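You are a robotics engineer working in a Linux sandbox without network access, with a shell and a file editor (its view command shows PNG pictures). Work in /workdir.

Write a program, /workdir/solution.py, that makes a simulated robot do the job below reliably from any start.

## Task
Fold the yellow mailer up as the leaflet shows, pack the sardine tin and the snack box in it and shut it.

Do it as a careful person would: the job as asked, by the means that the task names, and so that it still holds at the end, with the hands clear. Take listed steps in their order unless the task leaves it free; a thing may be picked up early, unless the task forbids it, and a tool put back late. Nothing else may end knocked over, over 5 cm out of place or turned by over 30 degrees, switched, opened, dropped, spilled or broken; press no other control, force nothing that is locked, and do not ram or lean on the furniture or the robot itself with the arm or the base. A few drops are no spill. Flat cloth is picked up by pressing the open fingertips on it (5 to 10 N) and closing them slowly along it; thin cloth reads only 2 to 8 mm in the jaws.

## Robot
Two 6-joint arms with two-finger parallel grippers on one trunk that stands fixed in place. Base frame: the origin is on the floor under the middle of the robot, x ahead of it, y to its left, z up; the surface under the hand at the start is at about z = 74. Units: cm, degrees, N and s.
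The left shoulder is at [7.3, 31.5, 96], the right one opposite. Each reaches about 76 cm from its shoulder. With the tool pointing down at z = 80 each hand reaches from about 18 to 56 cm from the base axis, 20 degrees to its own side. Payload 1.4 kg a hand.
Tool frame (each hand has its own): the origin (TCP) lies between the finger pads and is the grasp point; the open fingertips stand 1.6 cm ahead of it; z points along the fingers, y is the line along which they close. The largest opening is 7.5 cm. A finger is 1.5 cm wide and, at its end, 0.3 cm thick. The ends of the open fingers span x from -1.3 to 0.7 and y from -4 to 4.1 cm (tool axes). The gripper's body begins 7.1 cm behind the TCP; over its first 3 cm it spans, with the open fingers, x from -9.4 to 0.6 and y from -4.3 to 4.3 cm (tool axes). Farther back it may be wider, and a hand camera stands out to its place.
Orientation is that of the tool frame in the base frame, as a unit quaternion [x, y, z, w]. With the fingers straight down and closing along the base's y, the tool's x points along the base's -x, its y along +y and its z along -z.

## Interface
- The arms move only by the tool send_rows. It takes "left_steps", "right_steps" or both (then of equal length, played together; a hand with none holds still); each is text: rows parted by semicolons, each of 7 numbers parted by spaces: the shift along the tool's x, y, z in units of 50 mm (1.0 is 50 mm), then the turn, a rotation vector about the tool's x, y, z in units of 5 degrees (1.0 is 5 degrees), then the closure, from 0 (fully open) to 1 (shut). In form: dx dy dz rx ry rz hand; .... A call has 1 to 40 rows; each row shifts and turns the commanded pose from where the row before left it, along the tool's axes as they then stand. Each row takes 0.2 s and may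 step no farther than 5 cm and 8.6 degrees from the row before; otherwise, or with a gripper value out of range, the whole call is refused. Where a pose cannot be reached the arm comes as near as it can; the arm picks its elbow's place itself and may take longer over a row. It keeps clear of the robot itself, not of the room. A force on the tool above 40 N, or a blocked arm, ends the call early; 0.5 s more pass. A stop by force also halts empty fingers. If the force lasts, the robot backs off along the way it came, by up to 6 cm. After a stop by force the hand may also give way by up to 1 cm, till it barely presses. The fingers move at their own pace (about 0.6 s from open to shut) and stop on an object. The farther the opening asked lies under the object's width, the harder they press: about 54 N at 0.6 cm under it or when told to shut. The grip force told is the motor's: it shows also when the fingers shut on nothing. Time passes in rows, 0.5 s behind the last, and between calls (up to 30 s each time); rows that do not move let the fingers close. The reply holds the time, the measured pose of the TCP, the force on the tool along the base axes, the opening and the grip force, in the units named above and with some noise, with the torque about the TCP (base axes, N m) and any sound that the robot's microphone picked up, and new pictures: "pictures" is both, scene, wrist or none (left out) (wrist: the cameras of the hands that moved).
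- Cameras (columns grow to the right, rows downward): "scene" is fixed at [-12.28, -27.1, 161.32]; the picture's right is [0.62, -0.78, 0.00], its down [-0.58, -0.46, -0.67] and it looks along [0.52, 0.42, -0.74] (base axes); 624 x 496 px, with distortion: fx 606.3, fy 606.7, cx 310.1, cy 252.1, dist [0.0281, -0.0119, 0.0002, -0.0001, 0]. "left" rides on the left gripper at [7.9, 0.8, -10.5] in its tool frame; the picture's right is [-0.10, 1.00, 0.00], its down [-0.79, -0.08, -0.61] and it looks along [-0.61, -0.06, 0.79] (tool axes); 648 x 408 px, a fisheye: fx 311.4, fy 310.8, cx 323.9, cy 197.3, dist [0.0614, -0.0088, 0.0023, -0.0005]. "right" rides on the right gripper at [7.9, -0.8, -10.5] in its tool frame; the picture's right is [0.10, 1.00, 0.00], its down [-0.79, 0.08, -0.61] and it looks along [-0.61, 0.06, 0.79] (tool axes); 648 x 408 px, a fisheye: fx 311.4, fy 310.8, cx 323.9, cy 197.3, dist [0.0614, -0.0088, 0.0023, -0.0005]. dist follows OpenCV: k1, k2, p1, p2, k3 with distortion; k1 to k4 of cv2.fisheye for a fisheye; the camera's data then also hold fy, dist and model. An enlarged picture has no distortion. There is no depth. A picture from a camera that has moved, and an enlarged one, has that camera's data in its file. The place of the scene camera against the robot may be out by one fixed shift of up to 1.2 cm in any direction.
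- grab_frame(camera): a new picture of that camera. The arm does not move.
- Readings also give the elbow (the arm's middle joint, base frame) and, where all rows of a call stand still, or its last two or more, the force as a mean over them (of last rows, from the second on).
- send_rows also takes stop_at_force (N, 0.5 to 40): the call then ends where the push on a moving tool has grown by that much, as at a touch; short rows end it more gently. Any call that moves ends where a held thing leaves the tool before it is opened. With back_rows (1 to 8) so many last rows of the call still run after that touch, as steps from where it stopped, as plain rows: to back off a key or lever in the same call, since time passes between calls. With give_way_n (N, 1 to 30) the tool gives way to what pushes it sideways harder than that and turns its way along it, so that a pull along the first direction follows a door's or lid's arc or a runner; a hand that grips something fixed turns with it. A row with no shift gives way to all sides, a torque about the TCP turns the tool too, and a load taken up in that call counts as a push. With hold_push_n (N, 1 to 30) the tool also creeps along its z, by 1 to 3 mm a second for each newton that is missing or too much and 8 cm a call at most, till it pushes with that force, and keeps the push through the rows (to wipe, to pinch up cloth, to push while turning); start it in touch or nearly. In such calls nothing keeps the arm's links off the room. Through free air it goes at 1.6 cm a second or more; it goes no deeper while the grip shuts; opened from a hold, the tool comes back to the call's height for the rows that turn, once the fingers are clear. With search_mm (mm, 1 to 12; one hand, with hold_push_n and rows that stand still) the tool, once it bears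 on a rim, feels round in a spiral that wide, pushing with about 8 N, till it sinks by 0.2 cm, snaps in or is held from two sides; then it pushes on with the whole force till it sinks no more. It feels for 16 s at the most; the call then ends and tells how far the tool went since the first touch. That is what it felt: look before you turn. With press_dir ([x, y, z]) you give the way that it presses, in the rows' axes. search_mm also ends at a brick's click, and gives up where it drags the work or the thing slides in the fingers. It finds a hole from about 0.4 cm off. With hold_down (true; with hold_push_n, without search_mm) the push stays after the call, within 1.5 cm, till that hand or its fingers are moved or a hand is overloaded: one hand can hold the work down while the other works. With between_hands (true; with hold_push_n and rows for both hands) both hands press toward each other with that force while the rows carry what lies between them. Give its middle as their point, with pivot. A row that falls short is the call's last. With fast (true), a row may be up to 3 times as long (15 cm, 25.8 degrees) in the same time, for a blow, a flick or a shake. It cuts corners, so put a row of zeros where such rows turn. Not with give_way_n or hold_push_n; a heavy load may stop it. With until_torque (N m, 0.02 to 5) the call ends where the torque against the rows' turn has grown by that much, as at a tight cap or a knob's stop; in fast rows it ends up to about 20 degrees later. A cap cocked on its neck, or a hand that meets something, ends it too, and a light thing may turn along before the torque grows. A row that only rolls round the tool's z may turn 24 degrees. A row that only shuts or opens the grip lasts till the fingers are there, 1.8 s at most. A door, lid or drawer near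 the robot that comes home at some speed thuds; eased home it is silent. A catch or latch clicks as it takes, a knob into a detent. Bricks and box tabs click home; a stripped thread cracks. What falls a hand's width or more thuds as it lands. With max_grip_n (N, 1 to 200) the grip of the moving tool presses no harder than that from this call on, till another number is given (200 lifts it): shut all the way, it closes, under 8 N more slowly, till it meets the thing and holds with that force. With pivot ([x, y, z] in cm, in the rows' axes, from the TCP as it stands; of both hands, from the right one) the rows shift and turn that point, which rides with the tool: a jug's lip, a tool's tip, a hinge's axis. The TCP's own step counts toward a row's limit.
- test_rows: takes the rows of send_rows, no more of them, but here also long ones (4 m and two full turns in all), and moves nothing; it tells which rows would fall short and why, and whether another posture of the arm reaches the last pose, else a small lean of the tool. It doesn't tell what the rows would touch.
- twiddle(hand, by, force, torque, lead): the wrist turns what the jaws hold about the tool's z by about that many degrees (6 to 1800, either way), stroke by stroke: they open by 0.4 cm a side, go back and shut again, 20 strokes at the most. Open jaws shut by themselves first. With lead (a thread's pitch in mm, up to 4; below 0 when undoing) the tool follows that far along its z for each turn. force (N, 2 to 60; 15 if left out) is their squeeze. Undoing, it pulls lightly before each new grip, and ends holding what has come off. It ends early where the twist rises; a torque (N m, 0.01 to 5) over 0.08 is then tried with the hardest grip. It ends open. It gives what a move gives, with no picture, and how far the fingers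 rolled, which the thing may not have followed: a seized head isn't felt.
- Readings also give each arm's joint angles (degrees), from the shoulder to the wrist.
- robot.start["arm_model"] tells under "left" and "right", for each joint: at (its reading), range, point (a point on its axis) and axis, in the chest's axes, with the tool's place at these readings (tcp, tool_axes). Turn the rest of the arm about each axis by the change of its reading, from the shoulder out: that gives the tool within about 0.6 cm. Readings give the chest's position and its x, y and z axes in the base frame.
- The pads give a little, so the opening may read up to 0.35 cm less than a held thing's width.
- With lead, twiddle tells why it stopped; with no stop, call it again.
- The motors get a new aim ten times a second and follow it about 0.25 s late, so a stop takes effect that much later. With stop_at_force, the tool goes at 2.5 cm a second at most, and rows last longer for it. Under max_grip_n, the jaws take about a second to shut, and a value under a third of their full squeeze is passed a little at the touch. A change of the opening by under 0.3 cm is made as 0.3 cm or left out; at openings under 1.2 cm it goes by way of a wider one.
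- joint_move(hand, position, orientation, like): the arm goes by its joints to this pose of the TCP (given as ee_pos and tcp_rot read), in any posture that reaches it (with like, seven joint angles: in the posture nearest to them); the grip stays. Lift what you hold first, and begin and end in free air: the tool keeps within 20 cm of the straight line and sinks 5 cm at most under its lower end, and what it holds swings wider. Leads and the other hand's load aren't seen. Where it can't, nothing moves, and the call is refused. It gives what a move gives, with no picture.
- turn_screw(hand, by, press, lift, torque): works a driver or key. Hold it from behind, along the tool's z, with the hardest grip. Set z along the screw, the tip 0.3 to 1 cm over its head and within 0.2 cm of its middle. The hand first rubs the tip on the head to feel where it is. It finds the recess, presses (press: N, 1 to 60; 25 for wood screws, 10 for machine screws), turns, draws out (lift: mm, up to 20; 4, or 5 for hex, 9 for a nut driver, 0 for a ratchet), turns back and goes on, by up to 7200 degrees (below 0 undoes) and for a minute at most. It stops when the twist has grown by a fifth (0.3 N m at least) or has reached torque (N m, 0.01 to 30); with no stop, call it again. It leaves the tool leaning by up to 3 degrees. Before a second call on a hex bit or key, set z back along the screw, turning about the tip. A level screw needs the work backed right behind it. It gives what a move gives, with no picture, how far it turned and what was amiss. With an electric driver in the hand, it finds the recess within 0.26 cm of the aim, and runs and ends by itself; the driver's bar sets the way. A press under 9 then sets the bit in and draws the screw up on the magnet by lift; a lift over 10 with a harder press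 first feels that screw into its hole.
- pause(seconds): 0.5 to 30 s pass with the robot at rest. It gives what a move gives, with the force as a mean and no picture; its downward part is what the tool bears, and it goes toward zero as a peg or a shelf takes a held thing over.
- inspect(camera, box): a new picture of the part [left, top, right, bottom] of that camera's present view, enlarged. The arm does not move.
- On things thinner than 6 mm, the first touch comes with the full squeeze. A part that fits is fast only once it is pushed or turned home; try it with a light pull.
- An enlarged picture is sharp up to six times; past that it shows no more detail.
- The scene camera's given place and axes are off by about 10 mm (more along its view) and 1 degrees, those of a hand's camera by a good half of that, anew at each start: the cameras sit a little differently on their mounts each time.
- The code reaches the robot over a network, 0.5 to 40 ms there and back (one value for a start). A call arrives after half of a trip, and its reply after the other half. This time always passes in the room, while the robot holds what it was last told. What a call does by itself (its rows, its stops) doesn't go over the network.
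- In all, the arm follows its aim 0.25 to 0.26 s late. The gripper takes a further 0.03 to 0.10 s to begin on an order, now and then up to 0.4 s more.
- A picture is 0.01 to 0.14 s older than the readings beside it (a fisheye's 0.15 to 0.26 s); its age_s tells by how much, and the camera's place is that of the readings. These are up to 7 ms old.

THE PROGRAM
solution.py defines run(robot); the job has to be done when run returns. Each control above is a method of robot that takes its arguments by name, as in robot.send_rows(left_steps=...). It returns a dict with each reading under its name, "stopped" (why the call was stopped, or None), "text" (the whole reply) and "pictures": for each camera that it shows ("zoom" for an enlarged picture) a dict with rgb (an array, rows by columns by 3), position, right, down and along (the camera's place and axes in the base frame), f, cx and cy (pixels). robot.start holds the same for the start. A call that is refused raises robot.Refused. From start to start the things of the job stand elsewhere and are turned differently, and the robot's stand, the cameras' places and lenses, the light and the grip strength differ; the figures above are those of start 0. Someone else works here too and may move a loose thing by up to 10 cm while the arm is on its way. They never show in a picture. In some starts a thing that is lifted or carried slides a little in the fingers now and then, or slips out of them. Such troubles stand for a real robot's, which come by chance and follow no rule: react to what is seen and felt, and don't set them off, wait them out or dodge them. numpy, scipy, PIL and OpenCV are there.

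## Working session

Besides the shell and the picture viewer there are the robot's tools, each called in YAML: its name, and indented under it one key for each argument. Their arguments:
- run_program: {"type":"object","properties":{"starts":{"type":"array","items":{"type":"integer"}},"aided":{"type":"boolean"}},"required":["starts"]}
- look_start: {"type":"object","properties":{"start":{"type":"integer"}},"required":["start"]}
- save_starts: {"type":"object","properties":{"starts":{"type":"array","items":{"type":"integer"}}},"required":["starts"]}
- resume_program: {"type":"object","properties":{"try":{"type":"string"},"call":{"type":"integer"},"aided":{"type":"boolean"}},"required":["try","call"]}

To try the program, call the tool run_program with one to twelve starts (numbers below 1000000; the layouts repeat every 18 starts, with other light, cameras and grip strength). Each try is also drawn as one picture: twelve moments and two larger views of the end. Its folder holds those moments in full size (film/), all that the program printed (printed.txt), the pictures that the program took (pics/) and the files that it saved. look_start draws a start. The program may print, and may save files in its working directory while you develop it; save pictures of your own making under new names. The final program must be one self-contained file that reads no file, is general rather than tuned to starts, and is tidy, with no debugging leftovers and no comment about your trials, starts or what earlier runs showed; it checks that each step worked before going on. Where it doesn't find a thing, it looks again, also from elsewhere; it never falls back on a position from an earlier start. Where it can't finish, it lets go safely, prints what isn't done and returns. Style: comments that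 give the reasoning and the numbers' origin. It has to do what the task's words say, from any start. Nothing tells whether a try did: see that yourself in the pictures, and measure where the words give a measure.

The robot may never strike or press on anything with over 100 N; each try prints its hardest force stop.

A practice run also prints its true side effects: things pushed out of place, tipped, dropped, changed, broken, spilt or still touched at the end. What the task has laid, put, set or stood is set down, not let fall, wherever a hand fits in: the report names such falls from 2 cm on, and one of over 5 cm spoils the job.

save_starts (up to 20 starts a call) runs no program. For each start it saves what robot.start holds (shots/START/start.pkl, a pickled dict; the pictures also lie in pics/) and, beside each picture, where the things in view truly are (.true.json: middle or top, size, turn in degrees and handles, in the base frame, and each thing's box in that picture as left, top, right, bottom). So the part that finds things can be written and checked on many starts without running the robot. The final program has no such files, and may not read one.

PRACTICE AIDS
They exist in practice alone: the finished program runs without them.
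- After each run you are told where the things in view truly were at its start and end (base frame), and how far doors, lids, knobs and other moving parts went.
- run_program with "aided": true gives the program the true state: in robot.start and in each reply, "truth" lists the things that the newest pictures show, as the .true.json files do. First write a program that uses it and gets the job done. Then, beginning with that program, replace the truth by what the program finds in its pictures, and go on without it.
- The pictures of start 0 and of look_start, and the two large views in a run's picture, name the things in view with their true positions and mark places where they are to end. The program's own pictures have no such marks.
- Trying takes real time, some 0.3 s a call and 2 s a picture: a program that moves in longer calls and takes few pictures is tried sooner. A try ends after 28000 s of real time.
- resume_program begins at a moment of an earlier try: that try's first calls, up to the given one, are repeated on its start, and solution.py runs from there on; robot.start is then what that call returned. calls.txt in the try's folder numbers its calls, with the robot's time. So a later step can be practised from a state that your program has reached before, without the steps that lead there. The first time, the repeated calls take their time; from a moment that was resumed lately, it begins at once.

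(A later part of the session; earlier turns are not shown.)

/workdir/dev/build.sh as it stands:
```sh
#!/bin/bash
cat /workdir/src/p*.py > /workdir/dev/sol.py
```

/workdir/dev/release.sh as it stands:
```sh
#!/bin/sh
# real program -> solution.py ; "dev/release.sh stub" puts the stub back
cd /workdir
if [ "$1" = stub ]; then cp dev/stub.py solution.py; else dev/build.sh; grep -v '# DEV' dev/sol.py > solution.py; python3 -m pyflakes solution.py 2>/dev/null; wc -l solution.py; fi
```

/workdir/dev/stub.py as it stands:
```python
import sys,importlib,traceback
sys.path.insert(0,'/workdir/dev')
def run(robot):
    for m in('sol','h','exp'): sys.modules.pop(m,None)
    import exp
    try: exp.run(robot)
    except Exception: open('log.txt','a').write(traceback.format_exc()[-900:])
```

run_program:
  starts: [100,101,102,103,104,105]

```text
start 100: the program ran to its end; ended at 937 s after 631 calls; force stops 1, the hardest at 40 N; side effects: none; picture: runs/088_start100/film.png
truly, at the start (base frame, cm): yellow mailer middle [29.8, 2.0, 74.2], turned -60.0 degrees; sardine tin middle [46.8, 24.6, 75.2], turned 48.0 degrees; yellow mailer inside top [30.2, 2.2, 74.3], turned -60.0 degrees; snack box middle [55.6, -14.2, 75.0], turned -112.0 degrees; yellow mailer left back ear middle [31.5, 17.6, 74.2], turned to 0.0 degrees (shut 90.0, open 0.0); yellow mailer left lid wing middle [40.2, 21.2, 74.1], turned to -0.0 degrees (shut 90.0, open 0.0); yellow mailer left outer wall middle [23.1, 13.7, 74.2], turned to 0.0 degrees (shut 90.0, open 0.0); yellow mailer back wall middle [37.9, 6.6, 74.2], turned to 0.0 degrees (shut 90.0, open 0.0); yellow mailer left wall top middle [21.4, 16.7, 74.2], turned to -0.0 degrees (shut 90.0, open 0.0);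 yellow mailer lid middle [45.8, 11.1, 74.1], turned to -0.0 degrees (shut 90.0, open 0.0); yellow mailer left inner wall middle [19.7, 19.7, 74.2], turned to -0.0 degrees (shut 90.0, open 0.0); yellow mailer tuck flap middle [53.5, 15.4, 74.1], turned to 0.0 degrees (shut 90.0, open 0.0); yellow mailer left front ear middle [15.5, 8.5, 74.1], turned to 0.0 degrees (shut 90.0, open 0.0); yellow mailer right lid wing middle [51.6, 1.1, 74.2], turned to 0.0 degrees (shut 90.0, open 0.0); yellow mailer front wall middle [21.7, -2.6, 74.2], turned to 0.0 degrees (shut 90.0, open 0.0); yellow mailer right back ear middle [44.1, -4.6, 74.2], turned to -0.0 degrees (shut 90.0, open 0.0)
truly, at the end (base frame, cm): saltine stack middle [45.2, 48.2, 78.3], turned -83.0 degrees; drying sachet pack middle [49.2, -51.0, 79.2], turned -83.0 degrees; tomato paste can middle [45.2, 57.0, 78.3], turned -83.0 degrees; yellow mailer right wall top middle [38.5, -11.0, 80.4], turned to 91.2 degrees (shut 90.0, open 0.0); salsa jar middle [54.0, 48.2, 78.0], turned -97.0 degrees; yellow mailer right outer wall middle [38.5, -11.3, 77.3], turned to 89.6 degrees (shut 90.0, open 0.0); yellow mailer right inner wall middle [38.6, -10.6, 77.3], turned to 88.2 degrees (shut 90.0, open 0.0); bag clip pack middle [57.2, -48.5, 79.2], turned -86.0 degrees; yellow mailer left wall top middle [40.4, 9.0, 80.5], turned to 89.8 degrees (shut 90.0, open 0.0); yellow mailer left front ear middle [37.0, 9.3, 77.2], turned to 89.5 degrees (shut 90.0, open 0.0); saltine stack middle [54.0, 57.0, 78.3], turned -97.0 degrees; yellow mailer left outer wall middle [40.4, 9.3, 77.3], turned to 89.6 degrees (shut 90.0, open 0.0); yellow mailer left inner wall middle [40.4, 8.6, 77.4], turned to 89.6 degrees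 (shut 90.0, open 0.0); yellow mailer left lid wing middle [40.3, 8.0, 77.9], turned to 93.8 degrees (shut 90.0, open 0.0); tomato paste can middle [62.8, 48.2, 78.3], turned -97.0 degrees; yellow mailer lid middle [39.5, -1.0, 80.2], turned to 91.0 degrees (shut 90.0, open 0.0)
truly, parts that move: yellow mailer left back ear turns from 90 (shut) to 0 (open) degrees: 0 at the start, -1.2 to 155 on the way, 89.6 at the end; yellow mailer left lid wing turns from 90 (shut) to 0 (open) degrees: -0 at the start, -1 to 157.9 on the way, 93.8 at the end; yellow mailer left outer wall turns from 90 (shut) to 0 (open) degrees: 0 at the start, 0 to 90.4 on the way, 89.6 at the end; yellow mailer back wall turns from 90 (shut) to 0 (open) degrees: 0 at the start, 0 to 142.2 on the way, 91.2 at the end; yellow mailer left wall top turns from 90 (shut) to 0 (open) degrees: -0 at the start, -0 to 98.7 on the way, 89.8 at the end; yellow mailer lid turns from 90 (shut) to 0 (open) degrees: -0 at the start, -4.4 to 91.1 on the way, 91 at the end; yellow mailer left inner wall turns from 90 (shut) to 0 (open) degrees: -0 at the start, -0 to 105.6 on the way, 89.6 at the end; yellow mailer tuck flap turns from 90 (shut) to 0 (open) degrees: 0 at the start, -1.3 to 118.8 on the way, 88.6 at the end
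The mailer is packed and shut.

start 101: the program ran to its end; ended at 976 s after 681 calls; force stops 1, the hardest at 40 N; side effects: none; picture: runs/088_start101/film.png
truly, at the start (base frame, cm): yellow mailer middle [45.5, 16.3, 74.2], turned -136.0 degrees; sardine tin middle [49.7, 37.9, 75.0], turned -22.0 degrees; yellow mailer inside top [45.8, 16.0, 74.3], turned -136.0 degrees; snack box middle [25.4, -26.3, 75.0], turned 37.0 degrees; drying sachet pack middle [49.2, -46.0, 79.2], turned -83.0 degrees; yellow mailer front wall middle [39.0, 22.9, 74.2], turned to -0.0 degrees (shut 90.0, open 0.0); yellow mailer right front ear middle [30.0, 13.9, 74.2], turned to -0.0 degrees (shut 90.0, open 0.0); bag clip pack middle [57.2, -43.5, 79.2], turned -86.0 degrees; yellow mailer left front ear middle [48.2, 31.7, 74.2], turned to -0.0 degrees (shut 90.0, open 0.0); yellow mailer right outer wall middle [35.9, 6.8, 74.2], turned to 0.0 degrees (shut 90.0, open 0.0); yellow mailer right wall top middle [33.4, 4.4, 74.2], turned to -0.0 degrees (shut 90.0, open 0.0); crossbar middle [45.2, -65.0, 75.2], turned -90.0 degrees; yellow mailer right inner wall middle [30.9, 2.0, 74.2], turned to -0.0 degrees (shut 90.0, open 0.0); yellow mailer left outer wall middle [55.2, 25.7, 74.2], turned to 0.0 degrees (shut 90.0, open 0.0); saltine stack middle [45.2, 53.2, 78.3], turned -83.0 degrees; yellow mailer back wall middle [52.0, 9.6, 74.2], turned to 0.0 degrees (shut 90.0, open 0.0)
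truly, at the end (base frame, cm): drying sachet pack middle [49.2, -46.0, 79.2], turned -83.0 degrees; saltine stack middle [45.2, 53.2, 78.3], turned -83.0 degrees; yellow mailer right wall top middle [39.3, -11.6, 80.5], turned to 87.8 degrees (shut 90.0, open 0.0); bag clip pack middle [57.2, -43.7, 79.2], turned -85.0 degrees; yellow mailer right outer wall middle [39.3, -12.0, 77.3], turned to 89.6 degrees (shut 90.0, open 0.0); tomato paste can middle [45.2, 62.0, 78.3], turned -83.0 degrees; salsa jar middle [54.0, 53.2, 78.0], turned -97.0 degrees; yellow mailer right inner wall middle [39.3, -11.3, 77.4], turned to 91.5 degrees (shut 90.0, open 0.0); yellow mailer left wall top middle [41.2, 8.3, 80.5], turned to 89.8 degrees (shut 90.0, open 0.0); yellow mailer left outer wall middle [41.2, 8.6, 77.3], turned to 89.6 degrees (shut 90.0, open 0.0); yellow mailer left inner wall middle [41.1, 7.9, 77.4], turned to 89.6 degrees (shut 90.0, open 0.0); yellow mailer left lid wing middle [41.1, 7.3, 77.9], turned to 95.3 degrees (shut 90.0, open 0.0); crossbar middle [45.2, -65.0, 75.2], turned -90.0 degrees; saltine stack middle [54.0, 62.0, 78.3], turned -97.0 degrees; jar label pack middle [65.2, -46.0, 79.2], turned -96.0 degrees; tomato paste can middle [62.8, 53.2, 78.3], turned -97.0 degrees
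truly, parts that move: yellow mailer front wall turns from 90 (shut) to 0 (open) degrees: -0 at the start, -0 to 113.9 on the way, 89.4 at the end; yellow mailer right front ear turns from 90 (shut) to 0 (open) degrees: -0 at the start, -0 to 157.8 on the way, 89.5 at the end; yellow mailer left front ear turns from 90 (shut) to 0 (open) degrees: -0 at the start, -0 to 159.1 on the way, 89.5 at the end; yellow mailer right outer wall turns from 90 (shut) to 0 (open) degrees: 0 at the start, 0 to 90.4 on the way, 89.6 at the end; yellow mailer right wall top turns from 90 (shut) to 0 (open) degrees: -0 at the start, -0 to 89.2 on the way, 87.8 at the end; yellow mailer right inner wall turns from 90 (shut) to 0 (open) degrees: -0 at the start, -0.1 to 110.2 on the way, 91.5 at the end; yellow mailer left outer wall turns from 90 (shut) to 0 (open) degrees: 0 at the start, 0 to 90.4 on the way, 89.6 at the end; yellow mailer back wall turns from 90 (shut) to 0 (open) degrees: 0 at the start, 0 to 141.5 on the way, 90.9 at the end
The mailer is packed and shut.

start 102: the program ran to its end; ended at 1042 s after 717 calls; force stops 0; side effects: none; picture: runs/088_start102/film.png
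truly, at the start (base frame, cm): yellow mailer middle [33.7, -1.3, 74.1], turned -67.0 degrees; sardine tin middle [43.9, 23.3, 75.2], turned 142.0 degrees; yellow mailer inside top [34.1, -1.2, 74.3], turned -67.0 degrees; snack box middle [55.3, -25.0, 75.0], turned 114.0 degrees; yellow mailer left back ear middle [37.1, 14.0, 74.1], turned to 0.0 degrees (shut 90.0, open 0.0); yellow mailer left wall top middle [27.0, 14.3, 74.1], turned to -0.0 degrees (shut 90.0, open 0.0); yellow mailer left outer wall middle [28.4, 11.1, 74.1], turned to -0.0 degrees (shut 90.0, open 0.0); yellow mailer left lid wing middle [46.2, 16.6, 74.1], turned to -0.0 degrees (shut 90.0, open 0.0); yellow mailer left inner wall middle [25.6, 17.4, 74.1], turned to -0.0 degrees (shut 90.0, open 0.0); drying sachet pack middle [49.2, -56.0, 79.2], turned -83.0 degrees; yellow mailer back wall middle [42.3, 2.4, 74.1], turned to -0.0 degrees (shut 90.0, open 0.0); yellow mailer lid middle [50.7, 6.0, 74.1], turned to -0.0 degrees (shut 90.0, open 0.0); yellow mailer left front ear middle [20.2, 6.7, 74.1], turned to -0.0 degrees (shut 90.0, open 0.0); bag clip pack middle [57.2, -53.5, 79.2], turned -86.0 degrees; saltine stack middle [45.2, 43.2, 78.3], turned -83.0 degrees; yellow mailer tuck flap middle [58.7, 9.4, 74.1], turned to -0.0 degrees (shut 90.0, open 0.0)
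truly, at the end (base frame, cm): saltine stack middle [45.2, 43.2, 78.3], turned -83.0 degrees; tomato paste can middle [45.2, 52.0, 78.3], turned -83.0 degrees; salsa jar middle [54.0, 43.2, 78.0], turned -97.0 degrees; drying sachet pack middle [49.2, -56.0, 79.2], turned -83.0 degrees; saltine stack middle [54.0, 52.0, 78.3], turned -97.0 degrees; yellow mailer right wall top middle [39.8, -13.3, 80.5], turned to 89.3 degrees (shut 90.0, open 0.0); yellow mailer right outer wall middle [39.7, -13.6, 77.3], turned to 89.6 degrees (shut 90.0, open 0.0); yellow mailer right inner wall middle [39.8, -12.9, 77.4], turned to 90.1 degrees (shut 90.0, open 0.0); yellow mailer left wall top middle [42.8, 6.5, 80.5], turned to 90.1 degrees (shut 90.0, open 0.0); tomato paste can middle [62.8, 43.2, 78.3], turned -97.0 degrees; bag clip pack middle [57.2, -53.5, 79.2], turned -86.0 degrees; yellow mailer left outer wall middle [42.9, 6.8, 77.3], turned to 89.6 degrees (shut 90.0, open 0.0); yellow mailer left lid wing middle [42.7, 5.5, 77.9], turned to 93.4 degrees (shut 90.0, open 0.0); salsa jar middle [62.8, 52.0, 78.0], turned -83.0 degrees; yellow mailer lid middle [41.4, -3.4, 80.2], turned to 91.2 degrees (shut 90.0, open 0.0); yellow mailer front wall middle [35.2, -2.5, 77.3], turned to 89.4 degrees (shut 90.0, open 0.0)
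truly, parts that move: yellow mailer left back ear turns from 90 (shut) to 0 (open) degrees: 0 at the start, -1 to 163.5 on the way, 89.5 at the end; yellow mailer left wall top turns from 90 (shut) to 0 (open) degrees: -0 at the start, -0 to 98.7 on the way, 90.1 at the end; yellow mailer left outer wall turns from 90 (shut) to 0 (open) degrees: -0 at the start, -0 to 90.4 on the way, 89.6 at the end; yellow mailer left lid wing turns from 90 (shut) to 0 (open) degrees: -0 at the start, -0 to 159.2 on the way, 93.4 at the end; yellow mailer left inner wall turns from 90 (shut) to 0 (open) degrees: -0 at the start, -0 to 109.5 on the way, 89.2 at the end; yellow mailer back wall turns from 90 (shut) to 0 (open) degrees: -0 at the start, -0 to 141.9 on the way, 91 at the end; yellow mailer lid turns from 90 (shut) to 0 (open) degrees: -0 at the start, -4 to 91.2 on the way, 91.2 at the end; yellow mailer left front ear turns from 90 (shut) to 0 (open) degrees: -0 at the start, -0 to 157.3 on the way, 89.5 at the end
Trying to fold in the right wing: the right wing crease is bent by only 74 degrees.
The mailer is packed and shut.

start 103: the program ran to its end; ended at 276 s after 213 calls; force stops 0; side effects: none; picture: runs/088_start103/film.png
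truly, at the start (base frame, cm): yellow mailer middle [43.0, 4.7, 74.1], turned -115.0 degrees; sardine tin middle [59.8, 37.2, 75.0], turned -148.0 degrees; yellow mailer inside top [43.4, 4.5, 74.3], turned -115.0 degrees; snack box middle [44.7, -26.7, 75.0], turned 133.0 degrees; yellow mailer right front ear middle [29.4, -3.1, 74.1], turned to -0.0 degrees (shut 90.0, open 0.0); yellow mailer right wall top middle [35.9, -10.8, 74.1], turned to 0.0 degrees (shut 90.0, open 0.0); yellow mailer right inner wall middle [34.5, -13.9, 74.1], turned to 0.0 degrees (shut 90.0, open 0.0); yellow mailer right outer wall middle [37.4, -7.6, 74.1], turned to 0.0 degrees (shut 90.0, open 0.0); yellow mailer front wall middle [34.6, 8.5, 74.1], turned to 0.0 degrees (shut 90.0, open 0.0); yellow mailer right back ear middle [46.0, -10.7, 74.1], turned to 0.0 degrees (shut 90.0, open 0.0); tomato paste can middle [60.2, 57.0, 78.3], turned -83.0 degrees; saltine stack middle [60.2, 48.2, 78.3], turned -83.0 degrees; yellow mailer back wall middle [51.5, 0.8, 74.1], turned to -0.0 degrees (shut 90.0, open 0.0); yellow mailer right lid wing middle [55.1, -13.6, 74.1], turned to 0.0 degrees (shut 90.0, open 0.0); yellow mailer left front ear middle [40.0, 20.1, 74.1], turned to -0.0 degrees (shut 90.0, open 0.0); yellow mailer left outer wall middle [48.7, 16.9, 74.1], turned to 0.0 degrees (shut 90.0, open 0.0)
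truly, at the end (base frame, cm): yellow mailer middle [41.8, -2.2, 74.2], turned -41.0 degrees; sardine tin middle [39.0, 46.3, 75.0], turned -179.0 degrees; yellow mailer inside top [42.1, -1.9, 74.3], turned -41.0 degrees; snack box middle [35.8, 57.1, 75.0], turned -179.0 degrees; yellow mailer right front ear middle [45.4, -17.5, 74.2], turned to 0.0 degrees (shut 90.0, open 0.0); yellow mailer left lid wing middle [45.3, 19.4, 74.2], turned to 0.0 degrees (shut 90.0, open 0.0); yellow mailer left back ear middle [38.2, 13.1, 74.2], turned to 0.0 degrees (shut 90.0, open 0.0); yellow mailer left inner wall middle [26.4, 11.2, 74.2], turned to 0.0 degrees (shut 90.0, open 0.0); yellow mailer front wall middle [35.7, -9.2, 74.2], turned to 0.0 degrees (shut 90.0, open 0.0); saltine stack middle [60.2, 48.2, 78.3], turned -83.0 degrees; yellow mailer left wall top middle [29.0, 8.9, 74.2], turned to 0.1 degrees (shut 90.0, open 0.0); yellow mailer left outer wall middle [31.6, 6.6, 74.2], turned to 0.0 degrees (shut 90.0, open 0.0); yellow mailer right outer wall middle [52.0, -11.1, 74.2], turned to -0.0 degrees (shut 90.0, open 0.0); yellow mailer right wall top middle [54.6, -13.4, 74.2], turned to 0.1 degrees (shut 90.0, open 0.0); yellow mailer right inner wall middle [57.2, -15.6, 74.2], turned to 0.0 degrees (shut 90.0, open 0.0); tomato paste can middle [60.2, 57.0, 78.3], turned -83.0 degrees
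truly, parts that move: yellow mailer right front ear turns from 90 (shut) to 0 (open) degrees: -0 at the start, -0 to -0 on the way, 0 at the end; yellow mailer right wall top turns from 90 (shut) to 0 (open) degrees: 0 at the start, 0 to 0.1 on the way, 0.1 at the end; yellow mailer right inner wall turns from 90 (shut) to 0 (open) degrees: 0 at the start, 0 to 0 on the way, 0 at the end; yellow mailer right outer wall turns from 90 (shut) to 0 (open) degrees: 0 at the start, 0 to 0 on the way, -0 at the end; yellow mailer front wall turns from 90 (shut) to 0 (open) degrees: 0 at the start, 0 to 0 on the way, 0 at the end; yellow mailer right back ear turns from 90 (shut) to 0 (open) degrees: 0 at the start, 0 to 0 on the way, 0 at the end; yellow mailer back wall turns from 90 (shut) to 0 (open) degrees: -0 at the start, -0 to -0 on the way, 0 at the end; yellow mailer right lid wing turns from 90 (shut) to 0 (open) degrees: 0 at the start, 0 to 0 on the way, 0 at the end
Trying to raise the front wall: the left arm can't reach there.
Trying to raise the front wall: the left arm can't reach there.
Trying to raise the front wall: the left arm can't reach there.
Trying to raise the front wall: the left arm can't reach there.
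Trying to raise the front wall: the left arm can't reach there.
Trying to raise the front wall: the left arm can't reach there.
Not done: raise the front wall, crease the back wall, raise the back wall, fold in the right ears, lock the right wall, fold in the left ears, lock the left wall, pack the sardine tin, pack the snack box, fold in the right wing, fold in the left wing, fold in the tuck flap, shut the lid

start 104: the program ran to its end; ended at 963 s after 648 calls; force stops 0; side effects: none; picture: runs/088_start104/film.png
truly, at the start (base frame, cm): yellow mailer middle [42.3, -24.5, 74.1], turned -81.0 degrees; sardine tin middle [32.7, 20.1, 75.0], turned -96.0 degrees; yellow mailer inside top [42.7, -24.5, 74.3], turned -81.0 degrees; snack box middle [64.4, -41.6, 75.0], turned -166.0 degrees; yellow mailer front wall middle [33.2, -26.0, 74.1], turned to 0.0 degrees (shut 90.0, open 0.0); yellow mailer right front ear middle [35.2, -38.5, 74.1], turned to -0.0 degrees (shut 90.0, open 0.0); yellow mailer right outer wall middle [44.4, -37.9, 74.1], turned to 0.0 degrees (shut 90.0, open 0.0); yellow mailer left inner wall middle [39.1, -4.4, 74.1], turned to 0.0 degrees (shut 90.0, open 0.0); yellow mailer left front ear middle [31.3, -13.4, 74.1], turned to -0.0 degrees (shut 90.0, open 0.0); yellow mailer left wall top middle [39.7, -7.7, 74.1], turned to 0.0 degrees (shut 90.0, open 0.0); yellow mailer right wall top middle [44.9, -41.3, 74.1], turned to 0.0 degrees (shut 90.0, open 0.0); yellow mailer left outer wall middle [40.2, -11.2, 74.1], turned to 0.0 degrees (shut 90.0, open 0.0); yellow mailer right inner wall middle [45.5, -44.7, 74.1], turned to 0.0 degrees (shut 90.0, open 0.0); yellow mailer back wall middle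 [51.5, -23.1, 74.1], turned to -0.0 degrees (shut 90.0, open 0.0); yellow mailer right back ear middle [53.3, -35.7, 74.1], turned to 0.0 degrees (shut 90.0, open 0.0); yellow mailer left back ear middle [49.4, -10.5, 74.1], turned to 0.0 degrees (shut 90.0, open 0.0)
truly, at the end (base frame, cm): tomato paste can middle [50.2, 42.0, 78.3], turned -83.0 degrees; saltine stack middle [50.2, 33.2, 78.3], turned -83.0 degrees; yellow mailer right wall top middle [40.5, -11.3, 80.4], turned to 90.5 degrees (shut 90.0, open 0.0); yellow mailer right outer wall middle [40.5, -11.6, 77.3], turned to 89.6 degrees (shut 90.0, open 0.0); saltine stack middle [59.0, 42.0, 78.3], turned -97.0 degrees; yellow mailer right inner wall middle [40.6, -10.9, 77.3], turned to 88.8 degrees (shut 90.0, open 0.0); salsa jar middle [59.0, 33.2, 78.0], turned -97.0 degrees; yellow mailer left wall top middle [42.3, 8.7, 80.5], turned to 89.8 degrees (shut 90.0, open 0.0); yellow mailer left outer wall middle [42.4, 9.0, 77.3], turned to 89.6 degrees (shut 90.0, open 0.0); yellow mailer left inner wall middle [42.3, 8.3, 77.4], turned to 89.6 degrees (shut 90.0, open 0.0); yellow mailer left lid wing middle [42.3, 7.7, 77.9], turned to 93.7 degrees (shut 90.0, open 0.0); storage caddy middle [56.2, 59.5, 77.0], turned -90.0 degrees; yellow mailer lid middle [41.5, -1.3, 80.2], turned to 91.1 degrees (shut 90.0, open 0.0); drying sachet pack middle [54.2, -66.0, 79.2], turned -83.0 degrees; yellow mailer front wall middle [35.3, -0.8, 77.3], turned to 89.3 degrees (shut 90.0, open 0.0); yellow mailer tuck flap middle [35.6, -0.8, 77.2], turned to 88.5 degrees (shut 90.0, open 0.0)
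truly, parts that move: yellow mailer front wall turns from 90 (shut) to 0 (open) degrees: 0 at the start, 0 to 115.1 on the way, 89.3 at the end; yellow mailer right front ear turns from 90 (shut) to 0 (open) degrees: -0 at the start, -0 to 157.7 on the way, 89.5 at the end; yellow mailer right outer wall turns from 90 (shut) to 0 (open) degrees: 0 at the start, 0 to 90.4 on the way, 89.6 at the end; yellow mailer left inner wall turns from 90 (shut) to 0 (open) degrees: 0 at the start, 0 to 106.4 on the way, 89.6 at the end; yellow mailer left front ear turns from 90 (shut) to 0 (open) degrees: -0 at the start, -0 to 155.3 on the way, 89.5 at the end; yellow mailer left wall top turns from 90 (shut) to 0 (open) degrees: 0 at the start, -0.1 to 99.1 on the way, 89.8 at the end; yellow mailer right wall top turns from 90 (shut) to 0 (open) degrees: 0 at the start, 0 to 90.9 on the way, 90.5 at the end; yellow mailer left outer wall turns from 90 (shut) to 0 (open) degrees: 0 at the start, 0 to 90.4 on the way, 89.6 at the end
The mailer is packed and shut.

start 105: the program ran to its end; ended at 1181 s after 799 calls; force stops 0; side effects: none; picture: runs/088_start105/film.png
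truly, at the start (base frame, cm): yellow mailer middle [41.2, 0.2, 74.1], turned -81.0 degrees; sardine tin middle [54.1, 31.4, 75.0], turned -29.0 degrees; yellow mailer inside top [41.6, 0.2, 74.3], turned -81.0 degrees; snack box middle [59.5, -28.4, 75.0], turned 142.0 degrees; yellow mailer left front ear middle [30.2, 11.3, 74.1], turned to -0.0 degrees (shut 90.0, open 0.0); yellow mailer left outer wall middle [39.2, 13.5, 74.1], turned to 0.0 degrees (shut 90.0, open 0.0); yellow mailer left wall top middle [38.6, 17.0, 74.1], turned to 0.0 degrees (shut 90.0, open 0.0); yellow mailer left inner wall middle [38.1, 20.3, 74.1], turned to 0.0 degrees (shut 90.0, open 0.0); yellow mailer front wall middle [32.1, -1.3, 74.1], turned to 0.0 degrees (shut 90.0, open 0.0); yellow mailer left back ear middle [48.4, 14.2, 74.1], turned to 0.0 degrees (shut 90.0, open 0.0); yellow mailer back wall middle [50.5, 1.6, 74.1], turned to -0.0 degrees (shut 90.0, open 0.0); yellow mailer left lid wing middle [57.8, 14.4, 74.1], turned to 0.0 degrees (shut 90.0, open 0.0); yellow mailer right front ear middle [34.1, -13.8, 74.1], turned to -0.0 degrees (shut 90.0, open 0.0); yellow mailer right outer wall middle [43.3, -13.2, 74.1], turned to 0.0 degrees (shut 90.0, open 0.0); drying sachet pack middle [54.2, -51.0, 79.2], turned -83.0 degrees; yellow mailer lid middle [59.5, 3.0, 74.1], turned to -0.0 degrees (shut 90.0, open 0.0)
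truly, at the end (base frame, cm): yellow mailer middle [24.8, 3.3, 74.2], turned -105.0 degrees; sardine tin middle [25.2, 3.5, 75.3], turned -105.0 degrees; yellow mailer inside top [25.2, 3.2, 74.3], turned -105.0 degrees; snack box middle [25.6, 3.8, 77.3], turned 75.0 degrees; saltine stack middle [50.2, 48.2, 78.3], turned -83.0 degrees; yellow mailer left lid wing middle [29.7, 12.1, 86.0], turned to 76.2 degrees (shut 90.0, open 0.0); yellow mailer left wall top middle [27.3, 13.0, 80.4], turned to 94.8 degrees (shut 90.0, open 0.0); yellow mailer left outer wall middle [27.4, 13.3, 77.3], turned to 89.6 degrees (shut 90.0, open 0.0); yellow mailer left inner wall middle [27.2, 12.7, 77.3], turned to 84.9 degrees (shut 90.0, open 0.0); tomato paste can middle [50.2, 57.0, 78.3], turned -83.0 degrees; drying sachet pack middle [54.2, -51.0, 79.2], turned -83.0 degrees; yellow mailer right lid wing middle [24.9, -6.0, 85.9], turned to 94.7 degrees (shut 90.0, open 0.0); salsa jar middle [59.0, 48.2, 78.0], turned -97.0 degrees; yellow mailer tuck flap middle [25.6, 3.1, 92.4], turned to 74.4 degrees (shut 90.0, open 0.0); yellow mailer right wall top middle [22.2, -6.4, 80.5], turned to 89.6 degrees (shut 90.0, open 0.0); yellow mailer right outer wall middle [22.1, -6.7, 77.3], turned to 89.6 degrees (shut 90.0, open 0.0)
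truly, parts that move: yellow mailer left front ear turns from 90 (shut) to 0 (open) degrees: -0 at the start, -0 to 162.1 on the way, 89.5 at the end; yellow mailer left outer wall turns from 90 (shut) to 0 (open) degrees: 0 at the start, 0 to 90.4 on the way, 89.6 at the end; yellow mailer left wall top turns from 90 (shut) to 0 (open) degrees: 0 at the start, 0 to 99.5 on the way, 94.8 at the end; yellow mailer left inner wall turns from 90 (shut) to 0 (open) degrees: 0 at the start, 0 to 110.8 on the way, 84.9 at the end; yellow mailer front wall turns from 90 (shut) to 0 (open) degrees: 0 at the start, 0 to 117.4 on the way, 89.9 at the end; yellow mailer left back ear turns from 90 (shut) to 0 (open) degrees: 0 at the start, -1.2 to 153.4 on the way, 89.6 at the end; yellow mailer back wall turns from 90 (shut) to 0 (open) degrees: -0 at the start, -0 to 141.3 on the way, 91.2 at the end; yellow mailer left lid wing turns from 90 (shut) to 0 (open) degrees: 0 at the start, 0 to 161.5 on the way, 76.2 at the end
Trying to shut the lid: the lid crease is bent by only 15 degrees.
Trying to shut the lid: the lid crease is bent by only 8 degrees.
Trying to shut the lid: an arm could not go on.
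Trying to shut the lid: the mailer is not where it should be.
Trying to shut the lid: the mailer is not where it should be.
Trying to shut the lid: the mailer is not where it should be.
Not done: shut the lid
```

View /workdir/runs/088_start105/film.png

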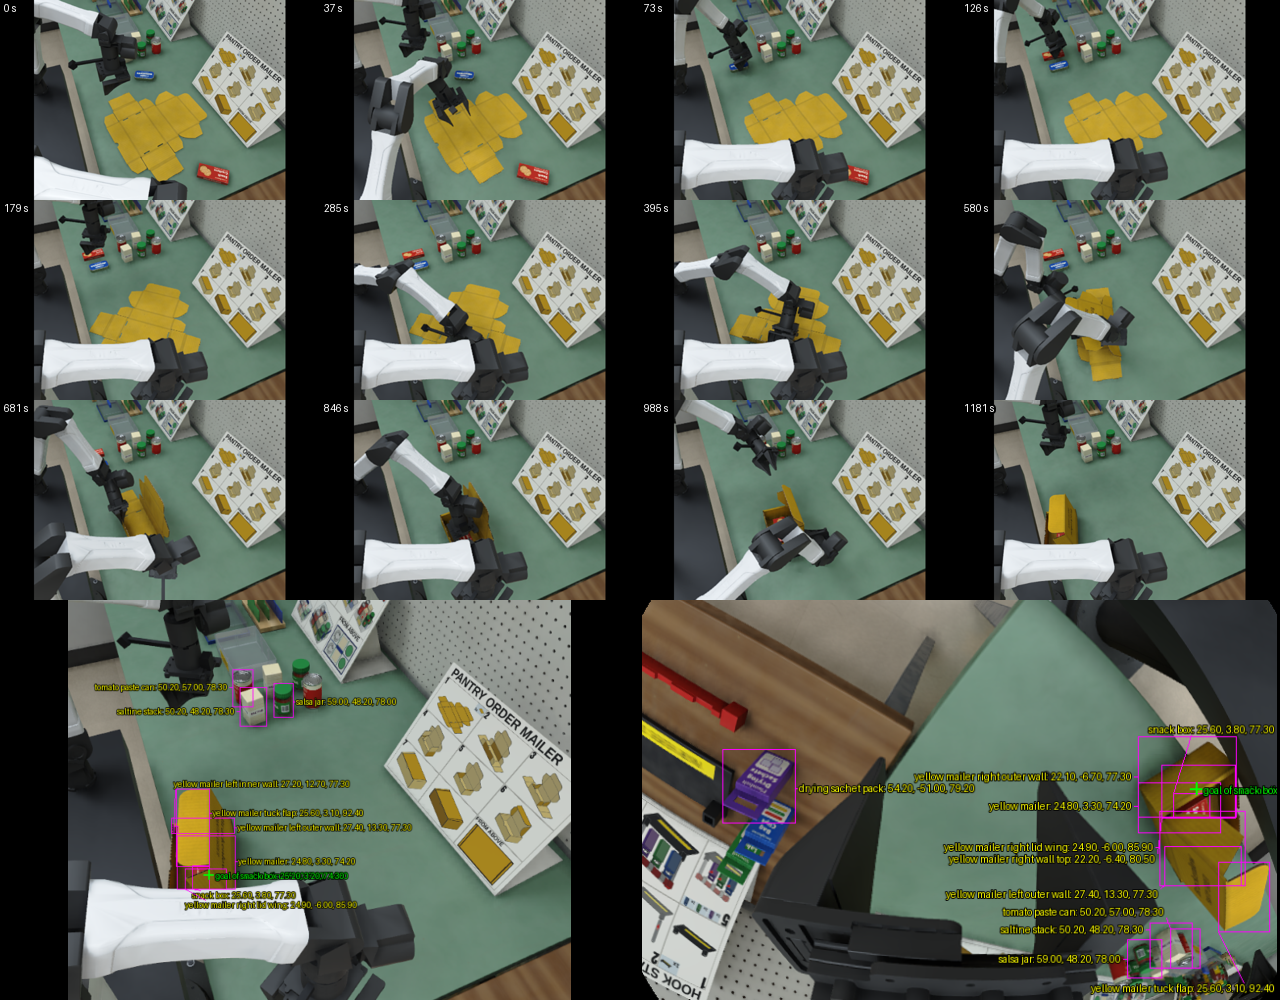

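```bash
cd /workdir; ls runs/088_start105 runs/088_start105/film; ls runs/088_start105/pics | grep png | tail -32 | tr '\n' ' '; cat dev/exp.py; cat dev/mont.py
```

```text
runs/088_start105:
calls.txt
film
film.png
pics
printed.txt
solution.py

runs/088_start105/film:
00_0s.png
01_37s.png
02_73s.png
03_126s.png
04_179s.png
05_285s.png
06_395s.png
07_580s.png
08_681s.png
09_846s.png
10_988s.png
11_1181s.png
447_right.png 494_right.png 506_left.png 523_left.png 567_left.png 571_left.png 574_left.png 594_left.png 597_left.png 601_left.png 604_left.png 624_left.png 627_left.png 639_right.png 662_left.png 666_right.png 680_left.png 704_right.png 711_left.png 726_left.png 764_left.png 772_left.png 779_left.png 814_left.png 820_left.png 828_left.png 840_left.png 844_left.png 848_left.png 851_left.png 855_left.png 858_left.png from h import *
def run(robot):
    Dev(robot).run()
#!/usr/bin/env python3
import sys,cv2,numpy as np,os
# mont.py out cols width files...
out,cols,w=sys.argv[1],int(sys.argv[2]),int(sys.argv[3])
ims=[]
for f in sys.argv[4:]:
    im=cv2.imread(f); s=w/im.shape[1]
    im=cv2.resize(im,None,fx=s,fy=s,interpolation=cv2.INTER_AREA if s<1 else cv2.INTER_CUBIC)
    cv2.putText(im,os.path.basename(f)[:-4],(4,14),0,0.45,(255,0,255),1)
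    ims.append(im)
rows=[]
for i in range(0,len(ims),cols):
    r=ims[i:i+cols]; h=max(x.shape[0] for x in r)
    row=np.zeros((h,w*cols,3),np.uint8)
    for j,x in enumerate(r): row[:x.shape[0],j*w:j*w+min(w,x.shape[1])]=x[:,:w]
    rows.append(row)
cv2.imwrite(out,np.vstack(rows))
```

```bash
cd /workdir/runs/088_start105/pics; python3 /workdir/dev/mont.py /tmp/v.png 3 520 666_right.png 680_left.png 704_right.png 711_left.png 726_left.png 764_left.png 772_left.png 779_left.png 814_left.png 820_left.png 828_left.png 840_left.png
```

```text
(no output)
```

View /tmp/v.png

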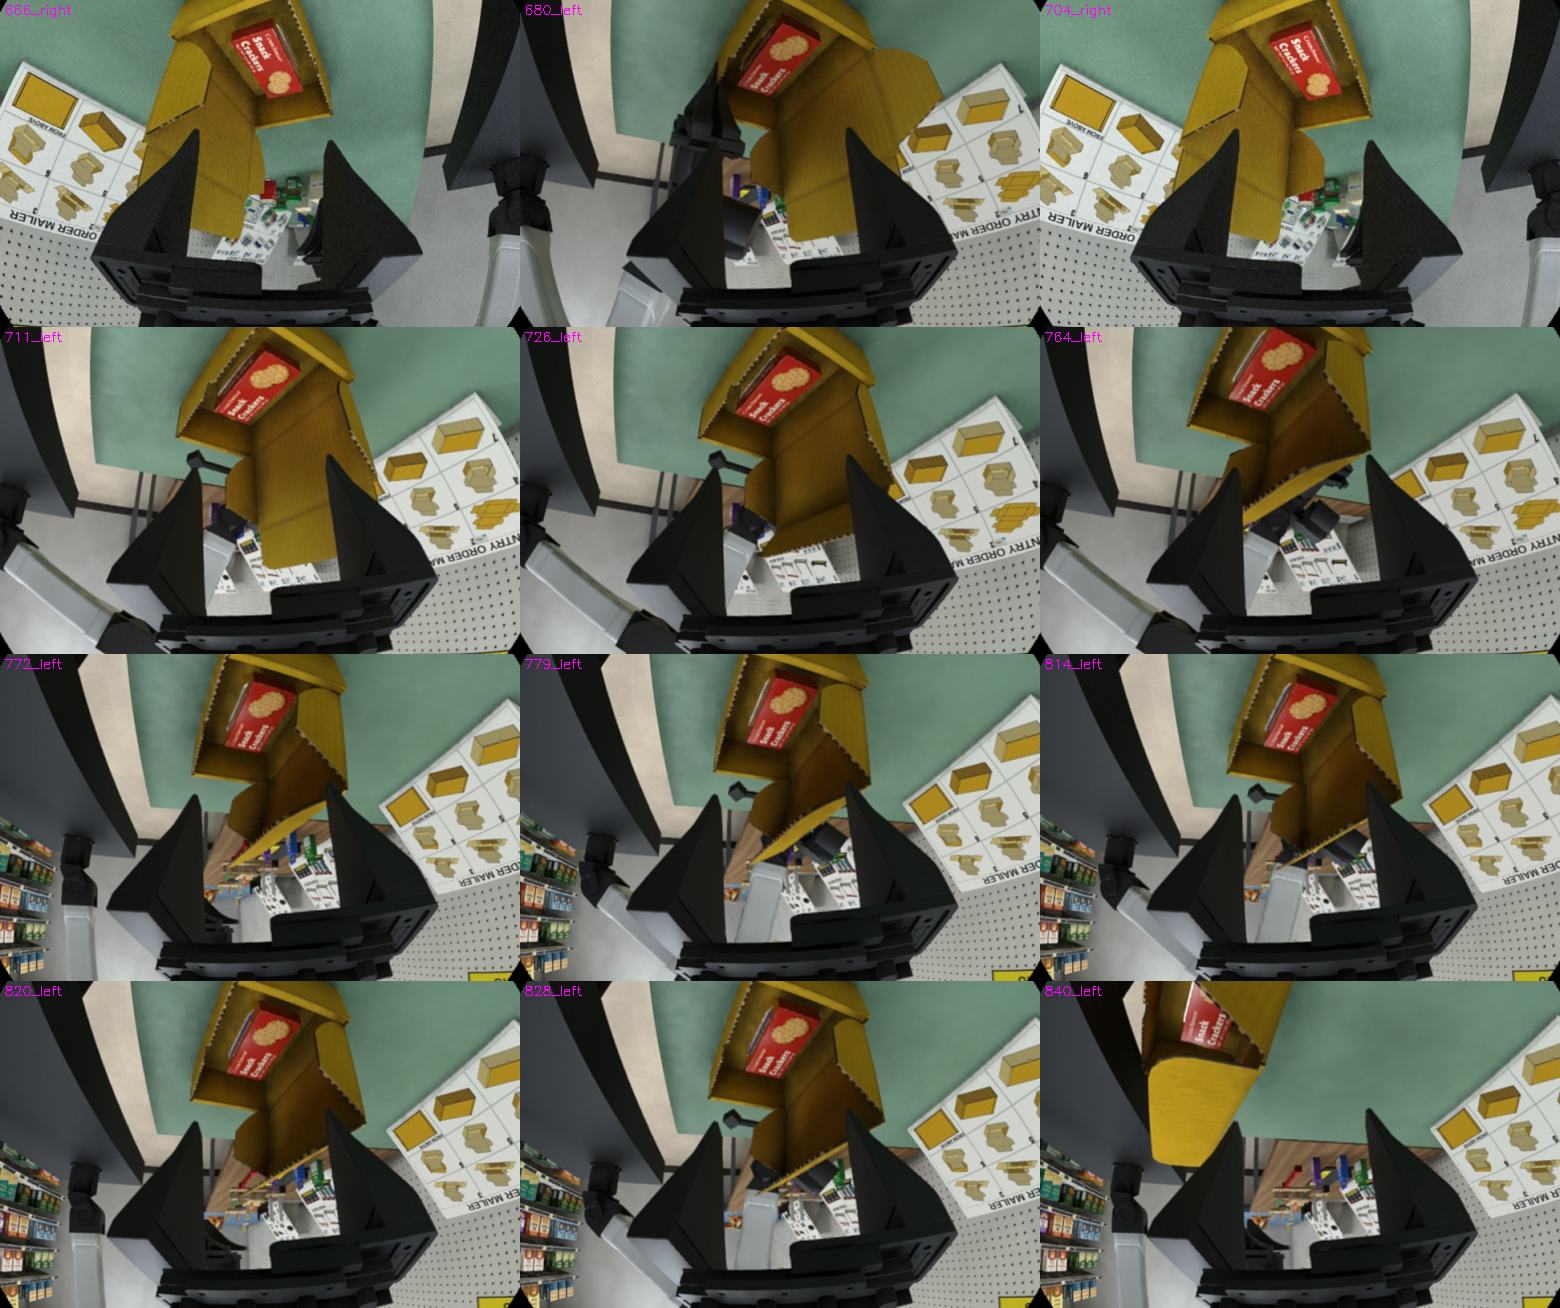

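```bash
cd /workdir; grep -h 'MEASURE.*wing' runs/08[4-7]_*/log.txt | grep -o '[a-z]* wing.*' | awk '{print $1,$3,$4,$5}' | tr '\n' ';'; echo; n=$(grep 'SAVED 13' runs/087_start42/log.txt | awk '{print $3}'); W=150 dev/lg 87 42 $((n+12)) $((n+42))
```

```text
right 93>93.6/93.7 133 0.71;left 93>93.4/91.7 99 0.62;right 93>93.5/76.3 100 0.62;left 93>93.6/93.4 70 0.56;right 93>93.5/95.4 135 0.74;left 93>93.5/93.9 104 0.59;right 93>93.4/93.7 114 0.67;left 93>93.5/93.6 127 0.69;right 93>88.3/94.2 100 0.48;left 93>92.1/94.2 131 0.69;right 93>92.0/94.1 120 0.57;left 93>91.0/93.2 145 0.76;right 93>86.9/90.6 101 0.54;left 93>88.2/84.2 112 0.59;right 93>93.4/95.1 130 0.65;left 93>90.4/91.9 118 0.62;right 93>90.1/95.0 122 0.56;left 93>91.6/93.3 129 0.68;right 93>74.7/76.2 152 0.72;right 93>91.3/93.6 136 0.63;left 93>88.2/91.0 132 0.71;right 93>91.9/94.4 125 0.67;left 93>91.0/94.4 138 0.76;right 93>89.5/89.6 137 0.74;left 93>88.7/91.6 113 0.61;right 93>89.8/92.4 134 0.63;left 93>89.0/92.9 118 0.64;right 93>92.7/94.5 125 0.62;left 93>89.9/94.2 128 0.67;
#519 carry:1121 t742 L(-6.4,4.4,2.5)F(-5,3,2) o0.21 | BW89 FW90 dM(-0.3,-0.2,-1)
#520 carry:1121 t742 L(-6.2,4.3,2.5) o0.21 | BW89 FW90 dM(-0.2,-0.2,-1)
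#521 carry:1121 t743 L(-6.1,4.2,2.5) o0.21 | BW89 FW90 dM(0.0,-0.2,0)
#522 locate:1024 t745 R(-5.7,-8.2,20.5)e(-0.4,0.2,0.3)F(5,2,1) o7.5 | BW89 FW90 rW5 dM(0.0,-0.2,0)
  MEASURE err(-0.27,0.09,-0.1) prior(-0.0,0.2,-0) lid -0>-0.4/-1.1 94 0.68 
#525 fold_wing:1319 t749 R(1.8,-21.8,12.3)e(-0.2,0.2,0.3)F(-5,3,0) o5.02 | BW89 FW90 rW5 dM(0.3,-0.1,0)
#526 fold_wing:1321 t751 R(8.1,-17.3,12.0)e(-0.1,-0.1,0.4)F(-6,2,1) o5.02 | BW89 FW90 rW5 dM(0.3,-0.1,0)
#527 fold_wing:1321 t751 R(8.3,-17.3,11.7) o5.02 | BW89 FW90 rW5 dM(0.3,-0.1,0)
#528 fold_wing:1321 t752 R(8.2,-17.2,11.5) o5.02 | BW89 FW90 rW5 dM(0.3,-0.1,0)
#529 fold_wing:1322 t756 R(5.0,-5.8,12.2)e(1.1,0.2,0.5)F(5,-3,-2) o4.18 | BW89 FW90 L-4 rW143 dM(0.6,0.1,1)
#530 fold_wing:1323 t757 R(6.0,-5.0,11.6)e(-0.3,0.2,-0.0) o3.17 | BW89 FW90 rW146 dM(0.7,0.1,1)
#531 jaws t758 R(6.3,-5.0,11.5) o1.68 | BW90 FW90 rW162 dM(0.6,0.1,1)
#533 jaws t764 R(6.2,-5.0,11.5) o3.17 | BW90 FW90 rW152 dM(0.6,0.2,1)
#534 fold_wing:1327 t766 R(2.1,-8.9,11.8)e(-0.3,0.4,0.0) o7.5 | BW90 FW90 L-2 rW87 dM(0.7,0.1,1)
#535 fold_wing:1328 t769 R(1.9,-22.0,11.8) o5.04 | BW90 FW90 rW76 dM(0.7,0.1,1)
#536 fold_wing:1331 t770 R(-2.1,-26.8,14.2) o2.96 | BW90 FW90 dM(0.5,-0.0,1)
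#537 carry:1118 t771 L(-5.8,4.5,2.7) o0.21 | BW90 FW90 dM(0.4,0.3,1)
#538 carry:1120 t772 L(-5.6,4.7,2.8)e(0.2,0.3,-0.2) o0.21 | BW90 FW90 rW76 dM(0.6,0.4,1)t1 sar[39.7, -1.7, 75.5],-96 sna[39.7, -1.8, 77.5],-97
#539 carry:1121 t773 L(-5.5,4.5,2.6)e(0.3,0.2,0.1) o0.21 | BW90 FW90 rW76 dM(0.8,0.2,1)t1
#540 carry:1121 t774 L(-5.5,4.4,2.5)e(0.3,0.0,-0.1) o0.21 | BW90 FW90 rW76 dM(0.6,-0.1,0)
#541 carry:1121 t775 L(-5.5,4.3,2.5) o0.21 | BW90 FW90 rW76 dM(0.6,-0.1,0)
#542 let_go:1110 t775 L(-5.8,4.3,2.5) o0.21 | BW90 FW90 rW76 dM(0.3,-0.1,0)
#543 jaws t776 L(-5.8,4.3,2.5) o2.81 | BW90 FW90 rW76 dM(0.2,-0.1,0)
#544 let_go:1114 t778 L(-6.2,12.0,11.7) o2.81 | FW90 rW76 dM(0.2,-0.1,0)
#545 locate:1024 t779 L(-5.7,8.0,20.3) o7.48 | rW76 dM(0.2,-0.1,0)
  MEASURE err(-0.22,-0.11,-0.4) prior(-0.2,0.1,-0) right wing 93>74.7/76.2 152 0.72 
#548 fold_wing:1336 t782 L(-1.8,27.4,14.1)e(0.2,0.4,0.1)F(-5,-2,-1) o3.02 | rW76 dM(0.2,0.1,0)
TROUBLE fold in the right wing | the right wing crease is bent by only 75 degrees ['fold_wing:1337', 'require:1034']
#549 jaws t784 L(-1.9,27.3,14.1)e(0.1,0.3,0.1) o5.02 | rW76 dM(0.2,0.1,0)
```

```bash
cd /workdir; dev/release.sh stub
```

```text
(no output)
```

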